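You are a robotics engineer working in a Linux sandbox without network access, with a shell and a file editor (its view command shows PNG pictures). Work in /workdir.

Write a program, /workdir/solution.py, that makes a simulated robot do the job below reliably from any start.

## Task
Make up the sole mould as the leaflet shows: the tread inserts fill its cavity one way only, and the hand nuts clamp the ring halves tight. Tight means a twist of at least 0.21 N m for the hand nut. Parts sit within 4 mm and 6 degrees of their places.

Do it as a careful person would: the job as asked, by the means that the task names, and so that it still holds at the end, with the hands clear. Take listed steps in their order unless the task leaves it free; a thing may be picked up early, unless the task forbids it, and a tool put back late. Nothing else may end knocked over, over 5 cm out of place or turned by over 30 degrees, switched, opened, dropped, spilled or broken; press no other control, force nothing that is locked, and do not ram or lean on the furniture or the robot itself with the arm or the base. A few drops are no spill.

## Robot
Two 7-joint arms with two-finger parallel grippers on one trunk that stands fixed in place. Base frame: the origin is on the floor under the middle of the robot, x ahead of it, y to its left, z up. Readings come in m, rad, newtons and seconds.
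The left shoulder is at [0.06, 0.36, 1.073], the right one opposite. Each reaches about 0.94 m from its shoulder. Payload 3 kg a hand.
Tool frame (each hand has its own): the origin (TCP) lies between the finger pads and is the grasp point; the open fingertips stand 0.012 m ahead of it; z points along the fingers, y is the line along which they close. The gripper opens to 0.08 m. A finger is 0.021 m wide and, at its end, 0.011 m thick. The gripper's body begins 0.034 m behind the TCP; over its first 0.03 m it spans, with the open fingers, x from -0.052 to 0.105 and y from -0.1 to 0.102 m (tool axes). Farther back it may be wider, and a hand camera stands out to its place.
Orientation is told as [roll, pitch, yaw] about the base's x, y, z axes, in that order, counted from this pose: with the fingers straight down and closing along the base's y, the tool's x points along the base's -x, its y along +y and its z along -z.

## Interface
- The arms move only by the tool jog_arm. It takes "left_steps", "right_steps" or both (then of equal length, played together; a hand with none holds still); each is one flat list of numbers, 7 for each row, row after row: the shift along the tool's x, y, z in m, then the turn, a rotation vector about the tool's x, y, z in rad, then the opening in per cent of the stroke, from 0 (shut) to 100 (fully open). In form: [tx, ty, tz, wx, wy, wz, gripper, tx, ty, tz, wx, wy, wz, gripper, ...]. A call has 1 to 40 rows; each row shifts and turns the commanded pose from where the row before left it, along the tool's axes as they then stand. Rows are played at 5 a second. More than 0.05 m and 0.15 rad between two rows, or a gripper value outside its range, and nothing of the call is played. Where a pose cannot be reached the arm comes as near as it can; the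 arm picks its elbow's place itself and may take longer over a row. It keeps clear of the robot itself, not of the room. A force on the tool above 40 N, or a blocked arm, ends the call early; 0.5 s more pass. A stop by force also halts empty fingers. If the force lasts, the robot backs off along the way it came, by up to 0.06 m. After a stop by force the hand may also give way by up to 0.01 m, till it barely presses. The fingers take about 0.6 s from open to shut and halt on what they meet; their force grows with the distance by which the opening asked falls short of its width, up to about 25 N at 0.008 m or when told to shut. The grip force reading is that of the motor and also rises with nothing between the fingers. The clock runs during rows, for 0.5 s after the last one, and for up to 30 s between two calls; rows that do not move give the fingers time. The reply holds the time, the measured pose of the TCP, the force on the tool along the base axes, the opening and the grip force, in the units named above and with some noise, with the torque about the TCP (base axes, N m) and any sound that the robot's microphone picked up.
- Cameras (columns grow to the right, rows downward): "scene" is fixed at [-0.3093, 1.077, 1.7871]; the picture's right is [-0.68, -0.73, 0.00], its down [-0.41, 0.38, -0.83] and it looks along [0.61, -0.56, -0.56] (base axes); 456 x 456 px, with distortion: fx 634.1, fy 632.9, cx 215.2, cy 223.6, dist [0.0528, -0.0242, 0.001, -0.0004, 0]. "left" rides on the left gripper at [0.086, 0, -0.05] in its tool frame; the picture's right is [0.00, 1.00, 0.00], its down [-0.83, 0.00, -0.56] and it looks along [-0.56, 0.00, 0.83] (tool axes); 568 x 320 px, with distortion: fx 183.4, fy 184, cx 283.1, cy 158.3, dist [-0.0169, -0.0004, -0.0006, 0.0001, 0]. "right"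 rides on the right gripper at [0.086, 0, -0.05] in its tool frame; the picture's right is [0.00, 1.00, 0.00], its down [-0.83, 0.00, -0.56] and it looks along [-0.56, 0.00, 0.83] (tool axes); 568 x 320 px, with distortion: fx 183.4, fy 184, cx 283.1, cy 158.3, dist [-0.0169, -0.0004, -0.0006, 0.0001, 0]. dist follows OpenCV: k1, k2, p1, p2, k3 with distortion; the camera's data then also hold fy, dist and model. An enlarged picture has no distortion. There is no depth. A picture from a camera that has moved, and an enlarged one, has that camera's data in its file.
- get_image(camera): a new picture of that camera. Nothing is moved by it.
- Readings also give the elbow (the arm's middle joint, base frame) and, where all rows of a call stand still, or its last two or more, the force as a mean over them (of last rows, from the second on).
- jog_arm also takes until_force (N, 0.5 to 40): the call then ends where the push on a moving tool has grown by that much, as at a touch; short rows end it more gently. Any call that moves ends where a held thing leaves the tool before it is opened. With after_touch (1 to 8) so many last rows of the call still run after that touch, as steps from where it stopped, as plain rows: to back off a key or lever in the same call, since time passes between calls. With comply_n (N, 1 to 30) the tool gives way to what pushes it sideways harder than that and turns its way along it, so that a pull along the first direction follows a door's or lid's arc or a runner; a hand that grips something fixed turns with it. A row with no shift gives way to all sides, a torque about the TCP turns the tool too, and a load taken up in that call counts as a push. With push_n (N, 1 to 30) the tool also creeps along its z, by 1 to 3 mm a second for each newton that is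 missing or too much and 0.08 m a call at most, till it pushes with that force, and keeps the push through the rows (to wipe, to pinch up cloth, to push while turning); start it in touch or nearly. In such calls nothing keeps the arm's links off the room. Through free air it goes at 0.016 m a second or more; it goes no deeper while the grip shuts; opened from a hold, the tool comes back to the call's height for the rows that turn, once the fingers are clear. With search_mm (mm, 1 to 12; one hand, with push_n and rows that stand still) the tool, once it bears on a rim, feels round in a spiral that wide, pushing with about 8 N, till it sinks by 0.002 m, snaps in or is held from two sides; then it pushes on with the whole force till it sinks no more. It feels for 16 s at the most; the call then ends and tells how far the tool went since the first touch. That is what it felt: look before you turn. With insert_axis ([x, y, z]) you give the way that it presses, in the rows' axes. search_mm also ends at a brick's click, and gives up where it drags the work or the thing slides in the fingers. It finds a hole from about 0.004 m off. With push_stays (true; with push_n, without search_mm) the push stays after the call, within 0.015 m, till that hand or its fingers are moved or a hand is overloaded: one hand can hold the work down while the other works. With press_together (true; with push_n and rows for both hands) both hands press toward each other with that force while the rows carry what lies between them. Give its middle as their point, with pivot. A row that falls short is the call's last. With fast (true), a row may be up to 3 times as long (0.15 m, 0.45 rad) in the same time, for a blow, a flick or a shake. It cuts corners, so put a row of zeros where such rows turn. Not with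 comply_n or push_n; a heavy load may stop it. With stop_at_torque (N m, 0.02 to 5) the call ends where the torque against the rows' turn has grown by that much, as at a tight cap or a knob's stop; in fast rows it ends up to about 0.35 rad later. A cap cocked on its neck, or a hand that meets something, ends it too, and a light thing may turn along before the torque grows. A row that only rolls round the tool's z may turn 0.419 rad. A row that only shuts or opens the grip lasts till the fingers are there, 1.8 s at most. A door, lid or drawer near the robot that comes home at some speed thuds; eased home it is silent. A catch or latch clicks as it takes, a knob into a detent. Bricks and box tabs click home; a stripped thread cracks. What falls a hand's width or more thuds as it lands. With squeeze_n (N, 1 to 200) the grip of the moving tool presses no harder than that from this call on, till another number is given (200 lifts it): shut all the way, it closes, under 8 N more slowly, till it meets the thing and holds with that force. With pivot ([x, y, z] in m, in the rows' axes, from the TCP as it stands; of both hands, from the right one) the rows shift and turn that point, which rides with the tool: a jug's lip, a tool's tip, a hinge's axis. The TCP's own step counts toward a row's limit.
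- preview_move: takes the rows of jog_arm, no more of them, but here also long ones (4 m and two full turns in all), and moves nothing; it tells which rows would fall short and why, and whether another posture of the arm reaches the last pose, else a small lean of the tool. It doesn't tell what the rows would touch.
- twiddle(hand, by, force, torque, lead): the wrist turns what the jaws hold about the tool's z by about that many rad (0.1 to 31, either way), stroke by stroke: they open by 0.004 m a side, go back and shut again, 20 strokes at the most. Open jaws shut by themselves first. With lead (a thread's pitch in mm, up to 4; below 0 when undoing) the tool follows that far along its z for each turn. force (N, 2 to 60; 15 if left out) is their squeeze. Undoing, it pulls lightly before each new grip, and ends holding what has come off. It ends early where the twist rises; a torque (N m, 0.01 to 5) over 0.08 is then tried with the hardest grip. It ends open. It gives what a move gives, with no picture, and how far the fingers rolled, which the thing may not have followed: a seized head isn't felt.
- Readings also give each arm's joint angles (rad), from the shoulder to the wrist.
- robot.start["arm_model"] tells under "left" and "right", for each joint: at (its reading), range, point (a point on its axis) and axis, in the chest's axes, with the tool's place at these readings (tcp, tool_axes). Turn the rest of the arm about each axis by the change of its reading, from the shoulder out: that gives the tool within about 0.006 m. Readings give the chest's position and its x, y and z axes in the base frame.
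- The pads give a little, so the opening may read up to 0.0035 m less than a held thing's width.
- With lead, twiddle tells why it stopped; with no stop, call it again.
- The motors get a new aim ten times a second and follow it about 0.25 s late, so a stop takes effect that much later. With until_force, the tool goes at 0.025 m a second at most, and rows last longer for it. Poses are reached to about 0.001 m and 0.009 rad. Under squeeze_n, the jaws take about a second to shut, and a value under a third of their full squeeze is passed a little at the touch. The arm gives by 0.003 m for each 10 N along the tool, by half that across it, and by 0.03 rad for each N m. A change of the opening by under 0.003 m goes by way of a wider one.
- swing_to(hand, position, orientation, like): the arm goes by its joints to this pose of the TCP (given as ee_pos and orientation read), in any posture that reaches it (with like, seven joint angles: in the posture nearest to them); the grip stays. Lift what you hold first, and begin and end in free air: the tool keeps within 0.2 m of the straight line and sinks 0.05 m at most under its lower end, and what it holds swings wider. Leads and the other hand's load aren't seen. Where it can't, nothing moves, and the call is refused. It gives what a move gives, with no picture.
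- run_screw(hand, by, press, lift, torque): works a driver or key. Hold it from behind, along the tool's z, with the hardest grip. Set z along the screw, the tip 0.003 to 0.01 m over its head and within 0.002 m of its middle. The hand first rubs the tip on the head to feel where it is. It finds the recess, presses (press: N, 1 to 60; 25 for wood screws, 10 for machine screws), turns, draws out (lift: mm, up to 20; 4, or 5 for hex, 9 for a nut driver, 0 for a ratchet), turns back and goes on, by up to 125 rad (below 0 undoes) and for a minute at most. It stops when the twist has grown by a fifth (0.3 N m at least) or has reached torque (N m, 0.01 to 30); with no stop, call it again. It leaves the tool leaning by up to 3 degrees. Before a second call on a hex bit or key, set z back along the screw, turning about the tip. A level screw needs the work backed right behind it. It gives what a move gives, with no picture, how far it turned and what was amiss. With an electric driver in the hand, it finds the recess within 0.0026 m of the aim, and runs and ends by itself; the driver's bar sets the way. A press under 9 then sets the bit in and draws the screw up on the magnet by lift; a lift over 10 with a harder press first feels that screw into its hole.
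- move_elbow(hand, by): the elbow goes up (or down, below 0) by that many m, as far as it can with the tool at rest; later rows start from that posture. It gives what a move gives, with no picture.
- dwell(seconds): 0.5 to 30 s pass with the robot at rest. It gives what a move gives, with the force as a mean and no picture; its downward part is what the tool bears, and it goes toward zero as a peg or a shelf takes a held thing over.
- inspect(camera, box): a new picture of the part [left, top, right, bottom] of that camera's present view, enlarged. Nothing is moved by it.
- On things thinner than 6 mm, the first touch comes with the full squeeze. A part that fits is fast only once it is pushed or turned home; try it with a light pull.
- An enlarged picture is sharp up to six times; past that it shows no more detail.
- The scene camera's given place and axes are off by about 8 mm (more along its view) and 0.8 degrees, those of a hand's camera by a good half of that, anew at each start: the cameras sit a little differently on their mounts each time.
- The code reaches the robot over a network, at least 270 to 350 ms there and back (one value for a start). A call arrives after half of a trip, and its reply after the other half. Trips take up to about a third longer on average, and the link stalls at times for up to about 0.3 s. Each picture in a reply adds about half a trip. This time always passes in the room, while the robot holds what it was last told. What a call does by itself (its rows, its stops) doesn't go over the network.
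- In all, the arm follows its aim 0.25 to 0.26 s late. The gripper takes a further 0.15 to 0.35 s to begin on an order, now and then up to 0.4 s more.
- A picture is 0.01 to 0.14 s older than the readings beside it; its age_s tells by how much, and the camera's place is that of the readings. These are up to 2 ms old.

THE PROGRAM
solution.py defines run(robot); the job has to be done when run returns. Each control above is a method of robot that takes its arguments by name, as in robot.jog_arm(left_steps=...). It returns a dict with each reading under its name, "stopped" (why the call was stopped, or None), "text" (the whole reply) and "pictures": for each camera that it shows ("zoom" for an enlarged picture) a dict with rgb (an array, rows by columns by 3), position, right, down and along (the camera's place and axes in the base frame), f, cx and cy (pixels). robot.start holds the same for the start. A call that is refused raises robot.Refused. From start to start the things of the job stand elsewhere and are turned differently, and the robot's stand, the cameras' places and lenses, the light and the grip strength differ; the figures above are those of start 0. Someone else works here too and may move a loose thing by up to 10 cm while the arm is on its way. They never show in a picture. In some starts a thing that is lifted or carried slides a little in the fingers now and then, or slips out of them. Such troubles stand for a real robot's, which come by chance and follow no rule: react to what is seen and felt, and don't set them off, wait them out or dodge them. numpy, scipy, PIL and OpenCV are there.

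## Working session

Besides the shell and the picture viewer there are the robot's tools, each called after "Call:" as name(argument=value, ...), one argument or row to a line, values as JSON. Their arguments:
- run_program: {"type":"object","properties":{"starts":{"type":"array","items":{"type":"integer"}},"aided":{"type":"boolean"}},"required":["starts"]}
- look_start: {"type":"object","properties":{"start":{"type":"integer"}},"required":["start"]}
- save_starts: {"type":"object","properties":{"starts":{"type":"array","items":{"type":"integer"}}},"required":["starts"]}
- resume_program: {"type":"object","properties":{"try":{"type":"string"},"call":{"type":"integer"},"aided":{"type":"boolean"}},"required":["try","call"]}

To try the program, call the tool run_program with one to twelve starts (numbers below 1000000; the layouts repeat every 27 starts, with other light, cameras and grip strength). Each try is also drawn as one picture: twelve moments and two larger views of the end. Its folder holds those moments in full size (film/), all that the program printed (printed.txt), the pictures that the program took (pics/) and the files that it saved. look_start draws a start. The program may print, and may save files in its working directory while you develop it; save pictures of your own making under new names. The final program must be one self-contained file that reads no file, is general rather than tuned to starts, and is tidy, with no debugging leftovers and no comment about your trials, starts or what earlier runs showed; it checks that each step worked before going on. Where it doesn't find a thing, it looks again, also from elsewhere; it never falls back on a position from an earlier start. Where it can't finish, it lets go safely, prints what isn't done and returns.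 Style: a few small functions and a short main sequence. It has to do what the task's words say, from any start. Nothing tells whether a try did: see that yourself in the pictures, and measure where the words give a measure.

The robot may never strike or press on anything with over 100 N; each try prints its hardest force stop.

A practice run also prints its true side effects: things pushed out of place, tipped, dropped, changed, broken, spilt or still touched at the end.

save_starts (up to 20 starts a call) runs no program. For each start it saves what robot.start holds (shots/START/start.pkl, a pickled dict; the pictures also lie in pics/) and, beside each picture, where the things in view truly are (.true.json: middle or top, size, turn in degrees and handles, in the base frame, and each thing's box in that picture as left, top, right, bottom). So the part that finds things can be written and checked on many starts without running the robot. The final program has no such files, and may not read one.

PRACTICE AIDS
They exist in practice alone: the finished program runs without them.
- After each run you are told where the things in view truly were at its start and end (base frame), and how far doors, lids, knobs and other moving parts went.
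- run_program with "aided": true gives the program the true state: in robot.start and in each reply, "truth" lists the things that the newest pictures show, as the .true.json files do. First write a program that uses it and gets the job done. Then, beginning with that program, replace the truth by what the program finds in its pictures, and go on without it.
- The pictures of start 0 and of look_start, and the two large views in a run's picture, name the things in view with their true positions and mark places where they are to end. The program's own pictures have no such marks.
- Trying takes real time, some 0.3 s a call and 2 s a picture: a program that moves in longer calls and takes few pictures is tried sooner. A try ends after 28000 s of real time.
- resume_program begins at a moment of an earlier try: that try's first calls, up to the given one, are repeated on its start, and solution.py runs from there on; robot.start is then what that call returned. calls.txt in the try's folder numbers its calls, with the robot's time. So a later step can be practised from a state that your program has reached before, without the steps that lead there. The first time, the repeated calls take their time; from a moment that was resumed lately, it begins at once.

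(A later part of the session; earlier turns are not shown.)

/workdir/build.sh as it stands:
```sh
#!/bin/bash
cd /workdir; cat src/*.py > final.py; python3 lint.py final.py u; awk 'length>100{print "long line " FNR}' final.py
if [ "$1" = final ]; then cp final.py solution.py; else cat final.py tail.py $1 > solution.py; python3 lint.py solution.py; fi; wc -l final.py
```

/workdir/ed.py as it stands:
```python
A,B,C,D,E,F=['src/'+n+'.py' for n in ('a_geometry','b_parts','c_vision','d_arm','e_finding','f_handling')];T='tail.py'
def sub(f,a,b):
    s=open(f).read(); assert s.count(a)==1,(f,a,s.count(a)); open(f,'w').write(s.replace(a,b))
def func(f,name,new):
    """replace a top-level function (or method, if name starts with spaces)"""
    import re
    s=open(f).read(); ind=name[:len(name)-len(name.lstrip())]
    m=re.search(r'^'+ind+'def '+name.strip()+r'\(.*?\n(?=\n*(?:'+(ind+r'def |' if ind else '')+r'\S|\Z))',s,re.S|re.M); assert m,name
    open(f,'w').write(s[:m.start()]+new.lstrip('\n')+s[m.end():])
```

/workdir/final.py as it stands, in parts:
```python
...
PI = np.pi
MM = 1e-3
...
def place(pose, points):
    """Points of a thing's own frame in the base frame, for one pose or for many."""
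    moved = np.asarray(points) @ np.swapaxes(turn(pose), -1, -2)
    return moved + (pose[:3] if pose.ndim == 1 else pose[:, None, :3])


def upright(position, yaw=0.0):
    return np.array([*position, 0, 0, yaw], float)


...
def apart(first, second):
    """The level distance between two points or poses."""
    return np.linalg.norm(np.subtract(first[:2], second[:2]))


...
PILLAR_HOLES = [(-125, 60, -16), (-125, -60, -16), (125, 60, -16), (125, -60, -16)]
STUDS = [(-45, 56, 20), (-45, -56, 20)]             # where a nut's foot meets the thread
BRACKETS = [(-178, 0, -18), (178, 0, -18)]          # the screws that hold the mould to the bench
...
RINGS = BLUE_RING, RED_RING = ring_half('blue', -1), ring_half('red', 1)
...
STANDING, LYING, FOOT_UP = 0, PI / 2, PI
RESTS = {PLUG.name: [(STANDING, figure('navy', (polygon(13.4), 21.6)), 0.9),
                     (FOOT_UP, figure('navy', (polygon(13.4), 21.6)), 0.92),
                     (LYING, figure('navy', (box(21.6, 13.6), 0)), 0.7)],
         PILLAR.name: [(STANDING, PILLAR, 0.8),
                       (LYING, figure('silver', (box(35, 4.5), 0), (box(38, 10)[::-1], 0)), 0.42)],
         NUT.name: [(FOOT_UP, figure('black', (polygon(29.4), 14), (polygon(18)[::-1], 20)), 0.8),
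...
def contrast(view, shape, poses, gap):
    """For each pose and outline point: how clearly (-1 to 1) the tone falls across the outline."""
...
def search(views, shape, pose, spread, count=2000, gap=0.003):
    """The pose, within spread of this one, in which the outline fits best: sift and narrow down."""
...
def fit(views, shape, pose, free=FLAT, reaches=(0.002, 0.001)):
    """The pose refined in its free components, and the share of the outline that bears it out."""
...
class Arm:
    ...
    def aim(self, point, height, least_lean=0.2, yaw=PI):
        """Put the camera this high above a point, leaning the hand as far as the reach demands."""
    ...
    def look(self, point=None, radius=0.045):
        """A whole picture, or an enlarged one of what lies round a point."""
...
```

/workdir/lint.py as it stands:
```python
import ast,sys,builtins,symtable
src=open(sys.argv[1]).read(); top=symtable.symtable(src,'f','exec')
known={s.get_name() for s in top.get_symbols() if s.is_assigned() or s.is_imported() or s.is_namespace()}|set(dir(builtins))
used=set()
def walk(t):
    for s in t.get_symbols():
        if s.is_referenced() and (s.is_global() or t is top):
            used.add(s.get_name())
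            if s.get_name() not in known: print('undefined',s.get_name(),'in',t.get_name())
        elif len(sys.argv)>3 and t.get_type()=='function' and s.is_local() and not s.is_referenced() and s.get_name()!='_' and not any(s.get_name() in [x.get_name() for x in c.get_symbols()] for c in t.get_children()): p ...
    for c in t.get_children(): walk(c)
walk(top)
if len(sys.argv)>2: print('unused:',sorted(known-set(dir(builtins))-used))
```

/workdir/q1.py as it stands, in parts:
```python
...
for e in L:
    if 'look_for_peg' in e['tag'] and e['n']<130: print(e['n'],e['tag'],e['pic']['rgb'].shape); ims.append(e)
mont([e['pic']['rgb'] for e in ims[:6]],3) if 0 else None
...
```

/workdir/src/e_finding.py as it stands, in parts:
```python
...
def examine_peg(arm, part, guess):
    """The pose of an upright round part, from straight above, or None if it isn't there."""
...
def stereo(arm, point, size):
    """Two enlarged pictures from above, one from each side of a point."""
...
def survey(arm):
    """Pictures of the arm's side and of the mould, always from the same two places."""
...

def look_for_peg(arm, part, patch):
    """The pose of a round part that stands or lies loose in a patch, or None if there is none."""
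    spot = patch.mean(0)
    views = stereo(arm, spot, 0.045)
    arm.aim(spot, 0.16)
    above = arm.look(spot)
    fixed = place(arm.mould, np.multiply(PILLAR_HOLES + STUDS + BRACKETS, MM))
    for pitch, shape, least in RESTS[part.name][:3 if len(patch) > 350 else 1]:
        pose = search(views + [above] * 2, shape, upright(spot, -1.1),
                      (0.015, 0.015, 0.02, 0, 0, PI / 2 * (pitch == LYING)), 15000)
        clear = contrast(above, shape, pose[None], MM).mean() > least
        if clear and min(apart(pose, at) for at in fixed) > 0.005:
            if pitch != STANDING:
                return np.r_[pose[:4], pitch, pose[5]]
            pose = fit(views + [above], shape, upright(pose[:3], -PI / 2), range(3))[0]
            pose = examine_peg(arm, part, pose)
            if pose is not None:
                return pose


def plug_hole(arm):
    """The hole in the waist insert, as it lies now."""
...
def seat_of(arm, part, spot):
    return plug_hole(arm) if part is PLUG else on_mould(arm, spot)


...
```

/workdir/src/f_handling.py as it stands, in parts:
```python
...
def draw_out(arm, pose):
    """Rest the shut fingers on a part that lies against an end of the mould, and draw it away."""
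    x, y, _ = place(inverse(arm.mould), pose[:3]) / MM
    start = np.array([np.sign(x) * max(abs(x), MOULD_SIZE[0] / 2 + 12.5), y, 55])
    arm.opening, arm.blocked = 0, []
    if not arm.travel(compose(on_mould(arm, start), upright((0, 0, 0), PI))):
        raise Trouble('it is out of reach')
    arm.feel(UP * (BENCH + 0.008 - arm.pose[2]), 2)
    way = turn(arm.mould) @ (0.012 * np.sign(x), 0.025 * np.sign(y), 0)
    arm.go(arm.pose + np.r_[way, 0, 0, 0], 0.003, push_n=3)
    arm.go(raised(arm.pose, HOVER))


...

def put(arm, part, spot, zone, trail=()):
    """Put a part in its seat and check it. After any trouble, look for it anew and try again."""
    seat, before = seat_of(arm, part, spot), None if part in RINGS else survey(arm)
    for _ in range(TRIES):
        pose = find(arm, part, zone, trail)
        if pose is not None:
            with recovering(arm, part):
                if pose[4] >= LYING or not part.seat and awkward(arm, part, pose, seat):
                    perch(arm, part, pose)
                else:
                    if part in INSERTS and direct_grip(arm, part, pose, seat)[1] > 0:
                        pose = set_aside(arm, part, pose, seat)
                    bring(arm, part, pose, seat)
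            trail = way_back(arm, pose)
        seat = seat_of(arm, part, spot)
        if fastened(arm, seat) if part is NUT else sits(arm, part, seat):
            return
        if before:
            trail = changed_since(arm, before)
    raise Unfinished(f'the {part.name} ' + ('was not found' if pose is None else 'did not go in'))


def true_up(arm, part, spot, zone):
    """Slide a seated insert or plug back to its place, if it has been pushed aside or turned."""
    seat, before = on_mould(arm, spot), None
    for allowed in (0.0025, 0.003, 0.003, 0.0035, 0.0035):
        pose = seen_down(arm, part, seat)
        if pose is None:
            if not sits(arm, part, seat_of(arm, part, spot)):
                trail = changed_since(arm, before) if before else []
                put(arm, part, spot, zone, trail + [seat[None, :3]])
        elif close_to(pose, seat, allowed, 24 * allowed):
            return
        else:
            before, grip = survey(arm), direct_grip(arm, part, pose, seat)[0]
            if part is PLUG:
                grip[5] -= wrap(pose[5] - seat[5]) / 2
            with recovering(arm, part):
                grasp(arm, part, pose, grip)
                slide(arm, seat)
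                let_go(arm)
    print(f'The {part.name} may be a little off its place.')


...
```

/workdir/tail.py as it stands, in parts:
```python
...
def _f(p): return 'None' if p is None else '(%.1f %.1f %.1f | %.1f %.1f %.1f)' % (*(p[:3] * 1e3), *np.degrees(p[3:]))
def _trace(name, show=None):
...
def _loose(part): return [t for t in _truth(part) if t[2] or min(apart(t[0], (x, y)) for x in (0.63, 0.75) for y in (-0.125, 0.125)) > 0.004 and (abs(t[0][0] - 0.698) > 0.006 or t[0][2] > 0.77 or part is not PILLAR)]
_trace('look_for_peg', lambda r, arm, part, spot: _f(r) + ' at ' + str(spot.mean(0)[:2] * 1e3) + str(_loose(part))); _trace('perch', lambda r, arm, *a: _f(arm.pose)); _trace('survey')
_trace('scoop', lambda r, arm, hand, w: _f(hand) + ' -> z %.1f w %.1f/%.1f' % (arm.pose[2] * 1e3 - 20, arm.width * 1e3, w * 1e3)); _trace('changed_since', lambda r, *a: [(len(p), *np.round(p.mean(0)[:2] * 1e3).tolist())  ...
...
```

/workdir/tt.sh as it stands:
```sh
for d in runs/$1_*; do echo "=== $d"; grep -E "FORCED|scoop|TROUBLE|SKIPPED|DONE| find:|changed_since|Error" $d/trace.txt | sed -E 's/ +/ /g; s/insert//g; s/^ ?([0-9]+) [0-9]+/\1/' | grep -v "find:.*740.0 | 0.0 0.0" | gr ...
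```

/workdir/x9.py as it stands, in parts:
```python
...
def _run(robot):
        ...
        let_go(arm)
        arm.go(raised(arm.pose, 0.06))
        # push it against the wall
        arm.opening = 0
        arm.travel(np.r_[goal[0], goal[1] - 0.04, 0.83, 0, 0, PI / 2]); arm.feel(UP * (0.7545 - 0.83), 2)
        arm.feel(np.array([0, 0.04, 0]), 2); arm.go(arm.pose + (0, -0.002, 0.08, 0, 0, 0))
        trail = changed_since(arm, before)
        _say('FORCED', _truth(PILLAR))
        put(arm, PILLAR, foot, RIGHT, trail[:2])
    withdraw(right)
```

View /workdir/pics/b.png

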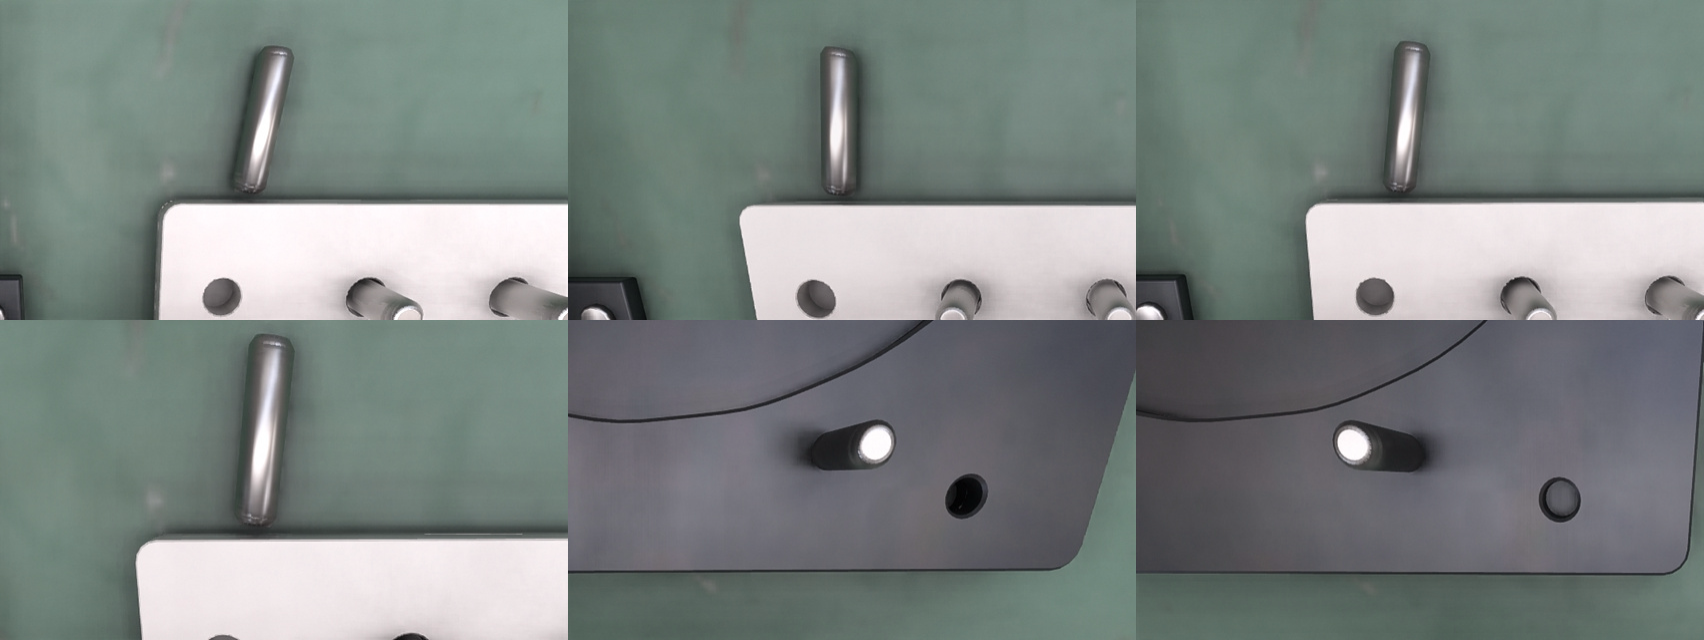

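```bash
cd /workdir && cat > e42.py <<'EOF'
from ed import *
func(E,'look_for_peg','''
def look_for_peg(arm, part, patch):
    """The pose of a round part that stands or lies loose in a patch, or None if there is none."""
    def loose(pose):
        fixed = place(arm.mould, np.multiply(PILLAR_HOLES + STUDS + BRACKETS, MM))
        return pose is not None and min(apart(pose, at) for at in fixed) > 0.005
    spot = patch.mean(0)
    views = stereo(arm, spot, 0.045)
    arm.aim(spot, 0.16)
    above = arm.look(spot)
    for pitch, shape, least in RESTS[part.name][:3 if len(patch) > 350 else 1]:
        pose = search(views + [above] * 2, shape, upright(spot, -1.1),
                      (0.015, 0.015, 0.02, 0, 0, PI / 2 * (pitch == LYING)), 15000)
        if contrast(above, shape, pose[None], MM).mean() > least and loose(pose):
            if pitch != STANDING:
                return np.r_[pose[:4], pitch, pose[5]]
            pose = fit(views + [above], shape, upright(pose[:3], -PI / 2), range(3))[0]
            pose = examine_peg(arm, part, pose)
            if loose(pose):
                return pose
''')
sub(F,'''def put(arm, part, spot, zone, trail=()):
    """Put a part in its seat and check it. After any trouble, look for it anew and try again."""
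    seat, before = seat_of(arm, part, spot), None if part in RINGS else survey(arm)
''','''def put(arm, part, spot, zone, trail=(), before=None):
    """Put a part in its seat and check it. After any trouble, look for it anew and try again."""
    seat, before = seat_of(arm, part, spot), None if part in RINGS else before or survey(arm)
''')
sub(F,"put(arm, part, spot, zone, trail + [seat[None, :3]])","put(arm, part, spot, zone, trail + [seat[None, :3]], before)")
sub(T,"_trace('perch',","_trace('draw_out', lambda r, arm, *a: _f(arm.pose) + ' scoop-not'); _trace('perch',")
sub('x9.py',"trail[:2])","trail[:2], before)")
EOF
python3 e42.py; ./build.sh x9.py
```

```text
unused: ['run']
1352 final.py
```

Call:
run_program(
  starts=[4,32,34,35],
  aided=true,
)

```text
start 4: the program ran to its end; ended at 1014 s after 460 calls; force stops 0; side effects: none; picture: runs/041_start4/film.png
truly, at the start (base frame, m): heel tip insert middle [0.717, 0.328, 0.75], turned 90.0 degrees; heel insert middle [0.833, 0.239, 0.75], turned -75.0 degrees; waist insert middle [0.658, 0.418, 0.75], turned -65.0 degrees; size plug middle [0.662, -0.328, 0.767], turned -88.0 degrees; ball insert middle [0.877, 0.384, 0.75], turned 23.0 degrees; ball insert middle [0.609, 0.195, 0.75], turned -39.0 degrees; tread insert middle [0.745, 0.391, 0.75], turned -90.0 degrees; tread insert middle [0.798, 0.322, 0.75], turned 155.0 degrees; toe insert middle [0.64, 0.305, 0.75], turned -132.0 degrees; toe insert middle [0.758, 0.254, 0.75], turned -98.0 degrees; guide pillar middle [0.698, -0.249, 0.763], turned -90.0 degrees; guide pillar middle [0.698, -0.293, 0.763], turned -90.0 degrees; guide pillar middle [0.698, -0.337, 0.763], turned -90.0 degrees; guide pillar middle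 [0.698, -0.381, 0.763], turned -90.0 degrees; ring half middle [0.891, 0.035, 0.755], turned -98.0 degrees; ring half middle [0.871, -0.294, 0.755], turned -101.0 degrees
truly, at the end (base frame, m): heel tip insert middle [0.717, 0.328, 0.75], turned 90.0 degrees; heel insert middle [0.833, 0.239, 0.75], turned -75.0 degrees; waist insert middle [0.658, 0.418, 0.75], turned -65.0 degrees; size plug middle [0.662, -0.328, 0.767], turned -88.0 degrees; ball insert middle [0.877, 0.384, 0.75], turned 23.0 degrees; ball insert middle [0.609, 0.195, 0.75], turned -39.0 degrees; tread insert middle [0.745, 0.391, 0.75], turned -90.0 degrees; tread insert middle [0.798, 0.322, 0.75], turned 155.0 degrees; toe insert middle [0.64, 0.305, 0.75], turned -132.0 degrees; toe insert middle [0.758, 0.254, 0.75], turned -98.0 degrees; guide pillar middle [0.75, 0.125, 0.773], turned 83.0 degrees; guide pillar middle [0.63, 0.125, 0.773], turned 45.0 degrees; guide pillar middle [0.698, -0.337, 0.763], turned -90.0 degrees; guide pillar middle [0.698, -0.381, 0.763], turned -90.0 degrees; ring half middle [0.891, 0.035, 0.755], turned -98.0 degrees; ring half middle [0.871, -0.294, 0.755], turned -101.0 degrees
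solution.py:1448: UserWarning: Gimbal lock detected. Setting third angle to zero since it is not possible to uniquely determine all angles.
  try: _run(_Proxy(robot))
guide pillar: the fingers did not close on it
guide pillar: the fingers did not close on it
guide pillar: the fingers did not close on it

start 32: the program ran to its end; ended at 975 s after 452 calls; force stops 0; side effects: none; picture: runs/041_start32/film.png
truly, at the start (base frame, m): heel tip insert middle [0.726, 0.351, 0.75], turned 71.0 degrees; heel insert middle [0.811, 0.111, 0.75], turned -88.0 degrees; waist insert middle [0.634, 0.44, 0.75], turned -70.0 degrees; size plug middle [0.648, -0.309, 0.767], turned -73.0 degrees; ball insert middle [0.857, 0.394, 0.75], turned -4.0 degrees; ball insert middle [0.616, 0.201, 0.75], turned -11.0 degrees; tread insert middle [0.733, 0.436, 0.75], turned -96.0 degrees; tread insert middle [0.751, 0.272, 0.75], turned 169.0 degrees; toe insert middle [0.641, 0.303, 0.75], turned -99.0 degrees; toe insert middle [0.822, 0.217, 0.75], turned -75.0 degrees; guide pillar middle [0.698, -0.249, 0.763], turned -90.0 degrees; guide pillar middle [0.698, -0.293, 0.763], turned -90.0 degrees; guide pillar middle [0.698, -0.337, 0.763], turned -90.0 degrees; guide pillar middle [0.698, -0.381, 0.763], turned -90.0 degrees; ring half middle [0.911, 0.074, 0.755], turned -92.0 degrees; ring half middle [0.911, -0.267, 0.755], turned -81.0 degrees
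truly, at the end (base frame, m): heel tip insert middle [0.726, 0.351, 0.75], turned 71.0 degrees; heel insert middle [0.811, 0.111, 0.75], turned -88.0 degrees; waist insert middle [0.634, 0.44, 0.75], turned -70.0 degrees; size plug middle [0.648, -0.309, 0.767], turned -73.0 degrees; ball insert middle [0.857, 0.394, 0.75], turned -4.0 degrees; ball insert middle [0.616, 0.201, 0.75], turned -11.0 degrees; tread insert middle [0.733, 0.436, 0.75], turned -96.0 degrees; tread insert middle [0.751, 0.272, 0.75], turned 169.0 degrees; toe insert middle [0.641, 0.303, 0.75], turned -99.0 degrees; toe insert middle [0.822, 0.217, 0.75], turned -75.0 degrees; guide pillar middle [0.75, 0.125, 0.773], turned 93.0 degrees; guide pillar middle [0.63, 0.125, 0.773], turned 27.0 degrees; guide pillar middle [0.698, -0.337, 0.763], turned -90.0 degrees; guide pillar middle [0.698, -0.381, 0.763], turned -90.0 degrees; ring half middle [0.911, 0.074, 0.755], turned -92.0 degrees; ring half middle [0.911, -0.267, 0.755], turned -81.0 degrees
solution.py:1448: UserWarning: Gimbal lock detected. Setting third angle to zero since it is not possible to uniquely determine all angles.
  try: _run(_Proxy(robot))
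guide pillar: the fingers did not close on it
guide pillar: the fingers did not close on it

start 34: the program ran to its end; ended at 924 s after 434 calls; force stops 0; side effects: none; picture: runs/041_start34/film.png
truly, at the start (base frame, m): heel tip insert middle [0.725, 0.32, 0.75], turned 68.0 degrees; heel insert middle [0.89, 0.232, 0.75], turned -95.0 degrees; waist insert middle [0.634, 0.408, 0.75], turned -66.0 degrees; size plug middle [0.638, -0.314, 0.767], turned -88.0 degrees; ball insert middle [0.829, 0.427, 0.75], turned 10.0 degrees; ball insert middle [0.601, 0.187, 0.75], turned -14.0 degrees; tread insert middle [0.737, 0.446, 0.75], turned -71.0 degrees; tread insert middle [0.808, 0.274, 0.75], turned 158.0 degrees; toe insert middle [0.616, 0.313, 0.75], turned -107.0 degrees; toe insert middle [0.72, 0.234, 0.75], turned -95.0 degrees; guide pillar middle [0.698, -0.249, 0.763], turned -90.0 degrees; guide pillar middle [0.698, -0.293, 0.763], turned -90.0 degrees; guide pillar middle [0.698, -0.337, 0.763], turned -90.0 degrees; guide pillar middle [0.698, -0.381, 0.763], turned -90.0 degrees; ring half middle [0.838, 0.039, 0.755], turned -89.0 degrees; ring half middle [0.839, -0.314, 0.755], turned -91.0 degrees
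truly, at the end (base frame, m): 
solution.py:1448: UserWarning: Gimbal lock detected. Setting third angle to zero since it is not possible to uniquely determine all angles.
  try: _run(_Proxy(robot))
guide pillar: the fingers did not close on it
guide pillar: the fingers did not close on it

start 35: the program ran to its end; ended at 1194 s after 572 calls; force stops 0; side effects: none; picture: runs/041_start35/film.png
truly, at the start (base frame, m): heel tip insert middle [0.72, 0.315, 0.75], turned 72.0 degrees; heel insert middle [0.865, 0.249, 0.75], turned -42.0 degrees; waist insert middle [0.629, 0.412, 0.75], turned -76.0 degrees; size plug middle [0.645, -0.315, 0.767], turned -90.0 degrees; ball insert middle [0.863, 0.408, 0.75], turned -21.0 degrees; ball insert middle [0.635, 0.231, 0.75], turned -39.0 degrees; tread insert middle [0.729, 0.425, 0.75], turned -124.0 degrees; tread insert middle [0.82, 0.339, 0.75], turned 160.0 degrees; toe insert middle [0.622, 0.311, 0.75], turned -137.0 degrees; toe insert middle [0.765, 0.235, 0.75], turned -93.0 degrees; guide pillar middle [0.698, -0.249, 0.763], turned -90.0 degrees; guide pillar middle [0.698, -0.293, 0.763], turned -90.0 degrees; guide pillar middle [0.698, -0.337, 0.763], turned -90.0 degrees; guide pillar middle [0.698, -0.381, 0.763], turned -90.0 degrees; ring half middle [0.892, 0.04, 0.755], turned -83.0 degrees; ring half middle [0.855, -0.318, 0.755], turned -99.0 degrees
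truly, at the end (base frame, m): heel tip insert middle [0.72, 0.315, 0.75], turned 72.0 degrees; heel insert middle [0.865, 0.249, 0.75], turned -42.0 degrees; waist insert middle [0.629, 0.412, 0.75], turned -76.0 degrees; size plug middle [0.645, -0.315, 0.767], turned -90.0 degrees; ball insert middle [0.863, 0.408, 0.75], turned -21.0 degrees; ball insert middle [0.635, 0.231, 0.75], turned -39.0 degrees; tread insert middle [0.729, 0.425, 0.75], turned -124.0 degrees; tread insert middle [0.82, 0.339, 0.75], turned 160.0 degrees; toe insert middle [0.622, 0.311, 0.75], turned -137.0 degrees; toe insert middle [0.765, 0.235, 0.75], turned -93.0 degrees; guide pillar middle [0.75, 0.125, 0.773], turned 125.0 degrees; guide pillar middle [0.63, 0.125, 0.773], turned 63.0 degrees; guide pillar middle [0.698, -0.337, 0.763], turned -90.0 degrees; guide pillar middle [0.698, -0.381, 0.763], turned -90.0 degrees; ring half middle [0.892, 0.04, 0.755], turned -83.0 degrees; ring half middle [0.855, -0.318, 0.755], turned -99.0 degrees
solution.py:1448: UserWarning: Gimbal lock detected. Setting third angle to zero since it is not possible to uniquely determine all angles.
  try: _run(_Proxy(robot))
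guide pillar: the fingers did not close on it
guide pillar: the fingers did not close on it
guide pillar: the fingers did not close on it
guide pillar: the fingers did not close on it
guide pillar: the fingers did not close on it
```

```bash
cd /workdir; for s in 4 32 34 35; do echo == $s; grep -E "FORCED|scoop|TROUBLE|look_for_peg|perch|DONE|SKIP|!!" runs/041_start$s/trace.txt | sed -E 's/ +/ /g; s/guide pillar//; s/, \(\[0.698, -0.[0-9]+, 0.763\], -90.0, 0\)//g' | cut -c1-170; done
```

```text
== 4
 74 164 FORCED [([0.654, -0.173, 0.745], 90.0, 90)]
 83 175 look_for_peg: (654.4 -174.5 746.4 | 0.0 90.0 -0.5) at [ 659.5 -179.2][([0.654, -0.173, 0.745], 90.0, 90)]
 89 206 scoop TROUBLE the fingers did not close on it (654.5 -181.1 764.6 | 0.1 0.2 89.8) w 0.3
 110 236 look_for_peg: (655.0 -175.6 746.2 | 0.0 90.0 0.0) at [ 659.2 -178.9][([0.654, -0.173, 0.745], 90.0, 90)]
 116 263 scoop TROUBLE the fingers did not close on it (656.7 -164.8 786.6 | 0.2 34.2 90.4) w 0.0
 136 292 look_for_peg: (655.6 -175.0 747.2 | 0.0 90.0 -0.0) at [ 658.1 -179.5][([0.654, -0.173, 0.745], 90.0, 90)]
 142 326 draw_out (629.6 -190.0 816.1 | -0.2 -0.3 89.8) scoop-not
 142 326 perch: (629.6 -190.0 816.1 | -0.2 -0.3 89.8)
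 161 354 look_for_peg: (629.5 -186.5 745.0 | 0.0 90.0 -0.3) at [ 636.4 -188.9][([0.63, -0.184, 0.745], 90.0, 90)]
 168 391 scoop (629.4 -194.5 754.0 | 0.0 0.0 89.7) -> z 752.8 w 36.9/38.0
 176 412 perch: (630.3 -90.3 838.3 | 0.2 0.1 90.0)
 198 445 look_for_peg: (632.0 -82.1 773.2 | 0.0 90.0 0.5) at [634.7 -88.1][([0.631, -0.08, 0.775], 90.0, 90)]
 205 470 scoop (640.0 -82.1 784.0 | 0.0 -11.5 -179.5) -> z 783.2 w 8.7/9.0
 212 490 perch: (629.6 -83.8 849.7 | -1.1 78.5 178.6)
 233 522 look_for_peg: (641.4 -85.2 769.3 | 0.0 0.0 -90.0) at [639.2 -83.6][([0.64, -0.083, 0.789], 81.0, 180)]
 260 566 put: DONE
 301 668 FORCED [([0.75, 0.125, 0.773], 83.0, 180), ([0.726, -0.17, 0.745], 90.0, 90)]
 310 678 look_for_peg: (726.7 -171.6 745.8 | 0.0 90.0 0.3) at [ 728. -177.][([0.75, 0.125, 0.773], 83.0, 180), ([0.726, -0.17, 0.745], 90.0, 90)]
 316 711 scoop TROUBLE the fingers did not close on it (727.9 -180.3 762.6 | 0.1 -0.1 90.6) w 0.0
 337 742 look_for_peg: (726.3 -171.6 747.3 | 0.0 90.0 0.6) at [ 726.7 -178.3][([0.75, 0.125, 0.773], 83.0, 180), ([0.726, -0.17, 0.745], 90.0, 90)]
 343 776 draw_out (751.2 -192.1 813.8 | 0.3 -0.2 90.0) scoop-not
 343 776 perch: (751.2 -192.1 813.8 | 0.3 -0.2 90.0)
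 362 804 look_for_peg: (741.3 -176.4 744.1 | 0.0 90.0 0.9) at [ 741. -181.1][([0.75, 0.125, 0.773], 83.0, 180), ([0.742, -0.174, 0.745], 91.0, 90)]
 369 838 scoop (741.5 -184.4 754.0 | 0.0 0.0 90.9) -> z 753.6 w 36.5/38.0
 377 860 perch: (630.2 -89.9 837.4 | -0.1 0.0 90.3)
 396 887 look_for_peg: (631.3 -79.2 774.9 | 0.0 90.0 0.2) at [634.5 -84.6][([0.75, 0.125, 0.773], 83.0, 180), ([0.63, -0.077, 0.775], 90.0, 90)]
 402 913 scoop (639.3 -79.2 784.0 | 0.0 -11.5 -179.8) -> z 785.6 w 8.1/9.0
 409 931 perch: (632.8 -84.6 856.1 | 0.0 78.7 179.8)
 430 961 look_for_peg: (644.6 -85.1 769.7 | 0.0 0.0 -90.0) at [644.5 -84.4][([0.75, 0.125, 0.773], 83.0, 180), ([0.645, -0.083, 0.789], 45.0, 180)]
 457 1005 put: DONE
== 32
 74 163 FORCED [([0.657, -0.17, 0.745], 90.0, 90)]
 83 174 look_for_peg: (659.7 -170.7 747.4 | 0.0 90.0 -0.1) at [ 662.4 -174. ][([0.657, -0.17, 0.745], 90.0, 90)]
 89 207 scoop TROUBLE the fingers did not close on it (660.5 -176.9 764.1 | -0.1 -0.2 90.2) w 0.0
 113 242 look_for_peg: (659.7 -170.3 747.4 | 0.0 90.0 -0.5) at [ 662.4 -175.2][([0.657, -0.17, 0.745], 90.0, 90)]
 119 272 draw_out (634.4 -190.4 816.9 | 0.3 -0.1 90.0) scoop-not
 119 272 perch: (634.4 -190.4 816.9 | 0.3 -0.1 90.0)
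 141 306 look_for_peg: (635.1 -183.5 745.7 | 0.0 90.0 0.5) at [ 638.5 -186.6][([0.633, -0.183, 0.745], 90.0, 90)]
 148 340 scoop (635.2 -191.5 754.0 | 0.0 0.0 90.5) -> z 752.7 w 36.8/38.0
 156 361 perch: (629.8 -90.6 837.4 | 0.0 0.1 89.8)
 178 396 look_for_peg: (632.2 -83.2 776.1 | 0.0 90.0 -1.4) at [635.2 -87.8][([0.631, -0.084, 0.775], 89.0, 90)]
 185 421 scoop (640.2 -83.3 784.0 | 0.0 -11.5 178.6) -> z 786.3 w 8.5/9.0
 192 440 perch: (630.4 -82.1 853.0 | -0.2 78.3 179.7)
 213 471 look_for_peg: (641.8 -80.9 767.2 | 0.0 0.0 -90.0) at [638.7 -78.1][([0.64, -0.082, 0.789], 93.0, 180)]
 242 518 put: DONE
 283 616 FORCED [([0.75, 0.125, 0.773], 93.0, 180), ([0.726, -0.17, 0.745], 90.0, 90)]
 292 626 look_for_peg: (726.8 -170.5 743.8 | 0.0 90.0 0.9) at [ 727.9 -176.5][([0.75, 0.125, 0.773], 93.0, 180), ([0.726, -0.17, 0.745], 90.0, 90)]
 298 659 scoop TROUBLE the fingers did not close on it (727.7 -177.5 763.8 | 0.2 -0.2 91.1) w 0.0
 322 695 look_for_peg: (727.4 -170.1 741.0 | 0.0 90.0 0.9) at [ 727.6 -174.7][([0.75, 0.125, 0.773], 93.0, 180), ([0.726, -0.17, 0.745], 90.0, 90)]
 328 726 draw_out (753.2 -189.5 814.0 | -0.1 0.0 90.1) scoop-not
 328 726 perch: (753.2 -189.5 814.0 | -0.1 0.0 90.1)
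 350 761 look_for_peg: (750.8 -180.7 746.3 | 0.0 90.0 0.8) at [ 749.6 -183.3][([0.75, 0.125, 0.773], 93.0, 180), ([0.749, -0.181, 0.745], 90.0, 90)]
 357 794 scoop (750.9 -188.7 754.0 | 0.0 0.0 90.8) -> z 753.0 w 37.1/38.0
 365 816 perch: (632.5 -90.5 839.5 | 0.1 -0.1 89.8)
 387 848 look_for_peg: (634.2 -81.5 774.6 | 0.0 90.0 -0.9) at [635.3 -85.9][([0.75, 0.125, 0.773], 93.0, 180), ([0.632, -0.082, 0.775], 89.0, 90)]
 393 870 scoop (642.2 -81.7 784.0 | 0.0 -11.5 179.1) -> z 785.5 w 8.8/9.0
 400 888 perch: (634.5 -82.9 853.3 | 1.7 78.8 181.6)
 421 919 look_for_peg: (643.9 -82.8 767.2 | 0.0 0.0 -90.0) at [641.3 -78. ][([0.75, 0.125, 0.773], 93.0, 180), ([0.643, -0.083, 0.789], 27.0, 180)]
 449 966 put: DONE
== 34
 74 154 FORCED [([0.656, -0.17, 0.745], 90.0, 90)]
 83 165 look_for_peg: (656.9 -171.2 768.2 | 0.0 90.0 1.0) at [ 658.2 -175.4][([0.656, -0.17, 0.745], 90.0, 90)]
 89 197 scoop TROUBLE the fingers did not close on it (658.8 -178.4 763.9 | 0.2 -0.2 91.3) w 0.0
 110 225 look_for_peg: (656.7 -172.2 773.7 | 0.0 90.0 0.3) at [ 659.4 -176.4][([0.656, -0.17, 0.745], 90.0, 90)]
 116 257 draw_out (633.2 -190.1 815.2 | 0.2 0.1 90.0) scoop-not
 116 257 perch: (633.2 -190.1 815.2 | 0.2 0.1 90.0)
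 138 289 look_for_peg: (632.4 -182.2 746.4 | 0.0 90.0 -0.6) at [ 638.6 -182.3][([0.633, -0.18, 0.745], 90.0, 90)]
 145 323 scoop (632.3 -190.2 754.0 | 0.0 0.0 89.4) -> z 754.3 w 37.0/38.0
 153 344 perch: (633.6 -91.3 837.4 | 0.1 0.1 90.0)
 175 376 look_for_peg: (632.5 -81.5 775.6 | 0.0 90.0 0.5) at [635.2 -87.5][([0.632, -0.08, 0.775], 90.0, 90)]
 181 400 scoop (640.5 -81.4 784.0 | 0.0 -11.5 -179.5) -> z 785.8 w 8.7/9.0
 188 418 perch: (630.6 -84.7 849.0 | -0.5 78.3 179.6)
 209 448 look_for_peg: (645.7 -84.4 768.7 | 0.0 0.0 -90.0) at [643.6 -83.5][([0.644, -0.083, 0.789], 61.0, 180)]
 238 495 put: DONE
 279 591 FORCED [([0.75, 0.125, 0.773], 63.0, 180)]
 288 601 look_for_peg: (661.0 -171.5 743.1 | 0.0 90.0 0.5) at [ 661.8 -176.1][([0.75, 0.125, 0.773], 63.0, 180)]
 294 632 scoop TROUBLE the fingers did not close on it (660.3 -181.4 764.2 | -0.3 0.1 90.5) w 0.0
 315 662 look_for_peg: (660.9 -171.7 742.1 | 0.0 90.0 0.1) at [ 664. -176.][([0.75, 0.125, 0.773], 63.0, 180)]
 321 695 draw_out (637.6 -191.0 813.4 | -0.1 0.2 90.5) scoop-not
 321 695 perch: (637.6 -191.0 813.4 | -0.1 0.2 90.5)
 340 722 look_for_peg: (635.1 -177.5 743.6 | 0.0 90.0 0.7) at [ 638.1 -179.9][([0.75, 0.125, 0.773], 63.0, 180)]
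 347 757 scoop (635.2 -185.5 754.0 | 0.0 0.0 90.7) -> z 751.0 w 37.0/38.0
 355 778 perch: (632.9 -90.8 837.1 | 0.2 0.0 89.9)
 377 808 look_for_peg: (634.8 -80.9 773.5 | 0.0 90.0 0.3) at [635.9 -86.9][([0.75, 0.125, 0.773], 63.0, 180)]
 383 831 scoop (642.8 -80.8 784.0 | 0.0 -11.5 -179.7) -> z 784.9 w 8.9/9.0
 390 849 perch: (633.4 -80.8 857.1 | 0.2 78.5 180.0)
 411 878 look_for_peg: (644.0 -82.7 765.9 | 0.0 0.0 -90.0) at [641.3 -83.2][([0.75, 0.125, 0.773], 63.0, 180)]
 431 915 put: DONE
== 35
 74 153 FORCED [([0.656, -0.17, 0.745], 90.0, 90)]
 83 163 look_for_peg: (655.6 -170.3 747.7 | 0.0 90.0 -0.1) at [ 659.7 -175.2][([0.656, -0.17, 0.745], 90.0, 90)]
 89 194 scoop TROUBLE the fingers did not close on it (656.0 -179.8 763.9 | -0.1 -0.1 89.8) w 0.0
 110 222 look_for_peg: (658.7 -170.4 771.8 | 0.0 90.0 -0.3) at [ 659.4 -175.6][([0.656, -0.17, 0.745], 90.0, 90)]
 116 254 draw_out (633.9 -189.8 814.8 | 0.0 0.1 90.2) scoop-not
 116 254 perch: (633.9 -189.8 814.8 | 0.0 0.1 90.2)
 135 280 look_for_peg: (633.9 -174.7 747.3 | 0.0 90.0 -0.7) at [ 639. -179.3][([0.634, -0.175, 0.745], 90.0, 90)]
 142 317 scoop (633.8 -182.7 754.0 | 0.0 0.0 89.3) -> z 753.9 w 36.7/38.0
 150 337 perch: (631.9 -89.7 837.2 | 0.4 -0.1 89.9)
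 172 368 look_for_peg: (633.8 -79.8 775.5 | 0.0 90.0 0.8) at [635.9 -86.2][([0.632, -0.081, 0.775], 90.0, 90)]
 179 394 scoop (641.8 -79.7 784.0 | 0.0 -11.5 -179.2) -> z 785.5 w 8.9/9.0
 186 411 perch: (631.8 -81.9 852.9 | 0.5 78.5 180.5)
 207 440 look_for_peg: (643.2 -80.8 767.1 | 0.0 0.0 -90.0) at [642. -80.2][([0.642, -0.081, 0.789], 125.0, 180)]
 228 478 put: DONE
 269 571 FORCED [([0.75, 0.125, 0.773], 125.0, 180), ([0.726, -0.17, 0.745], 90.0, 90)]
 278 581 look_for_peg: (726.1 -169.1 740.3 | 0.0 90.0 0.1) at [ 724.9 -174.4][([0.75, 0.125, 0.773], 125.0, 180), ([0.726, -0.17, 0.745], 90.0, 90)]
 284 610 scoop TROUBLE the fingers did not close on it (725.5 -179.3 765.1 | -0.4 -0.2 90.6) w 0.1
 308 644 look_for_peg: (725.7 -170.5 744.7 | 0.0 90.0 0.1) at [ 724.5 -175.3][([0.75, 0.125, 0.773], 125.0, 180), ([0.726, -0.17, 0.745], 90.0, 90)]
 314 671 draw_out (751.6 -187.3 823.2 | 0.2 0.0 90.4) scoop-not
 314 671 perch: (751.6 -187.3 823.2 | 0.2 0.0 90.4)
 336 702 look_for_peg: (727.7 -169.2 745.8 | 0.0 90.0 1.3) at [ 726. -175.3][([0.75, 0.125, 0.773], 125.0, 180), ([0.726, -0.17, 0.745], 90.0, 90)]
 342 730 scoop TROUBLE the fingers did not close on it (728.8 -176.2 766.7 | -0.3 -0.4 91.7) w 0.0
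 366 764 look_for_peg: (723.2 -170.2 767.8 | 0.0 90.0 0.1) at [ 726.3 -175.2][([0.75, 0.125, 0.773], 125.0, 180), ([0.726, -0.17, 0.745], 90.0, 90)]
 372 792 draw_out (749.6 -187.7 813.7 | -0.2 -0.6 90.3) scoop-not
 372 792 perch: (749.6 -187.7 813.7 | -0.2 -0.6 90.3)
 391 818 look_for_peg: (732.2 -170.8 745.5 | 0.0 90.0 2.1) at [ 733.4 -175.1][([0.75, 0.125, 0.773], 125.0, 180), ([0.733, -0.17, 0.745], 92.0, 90)]
 397 849 scoop TROUBLE the fingers did not close on it (731.8 -179.3 761.7 | -0.3 0.0 92.2) w 0.2
 418 878 look_for_peg: (736.0 -171.3 743.9 | 0.0 90.0 1.2) at [ 734.9 -175.1][([0.75, 0.125, 0.773], 125.0, 180), ([0.737, -0.171, 0.745], 91.0, 90)]
 424 904 scoop TROUBLE the fingers did not close on it (734.5 -161.2 787.4 | -0.1 34.3 91.2) w 0.0
 444 931 look_for_peg: (736.7 -170.5 747.7 | 0.0 90.0 1.8) at [ 735.7 -176.3][([0.75, 0.125, 0.773], 125.0, 180), ([0.737, -0.171, 0.745], 91.0, 90)]
 450 960 draw_out (760.6 -185.8 824.5 | -0.2 0.0 90.4) scoop-not
 450 960 perch: (760.6 -185.8 824.5 | -0.2 0.0 90.4)
 469 986 look_for_peg: (739.0 -170.8 766.4 | 0.0 90.0 2.5) at [ 737.3 -175.5][([0.75, 0.125, 0.773], 125.0, 180), ([0.737, -0.171, 0.745], 91.0, 90)]
 476 1019 scoop (739.4 -178.7 754.0 | 0.0 0.0 92.5) -> z 753.9 w 36.8/38.0
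 484 1040 perch: (632.3 -87.3 838.6 | -0.1 0.1 90.0)
 506 1070 look_for_peg: (634.9 -80.8 774.9 | 0.0 90.0 -0.9) at [636.9 -87.7][([0.75, 0.125, 0.773], 125.0, 180), ([0.633, -0.082, 0.775], 89.0, 90)]
 513 1094 scoop (642.9 -81.0 784.0 | 0.0 -11.5 179.1) -> z 785.3 w 8.8/9.0
 520 1112 perch: (631.8 -82.5 852.2 | 1.0 78.8 181.0)
 541 1141 look_for_peg: (643.9 -81.8 766.3 | 0.0 0.0 -90.0) at [642.3 -81. ][([0.75, 0.125, 0.773], 125.0, 180), ([0.642, -0.082, 0.789], 62.0, 180)]
 569 1185 put: DONE
```

```bash
cd /workdir && python3 - <<'EOF'
from ed import *
sub(F,"MOULD_SIZE[0] / 2 + 12.5)","MOULD_SIZE[0] / 2 + 13)")
EOF
./build.sh
```

```text
unused: ['run']
1352 final.py
```

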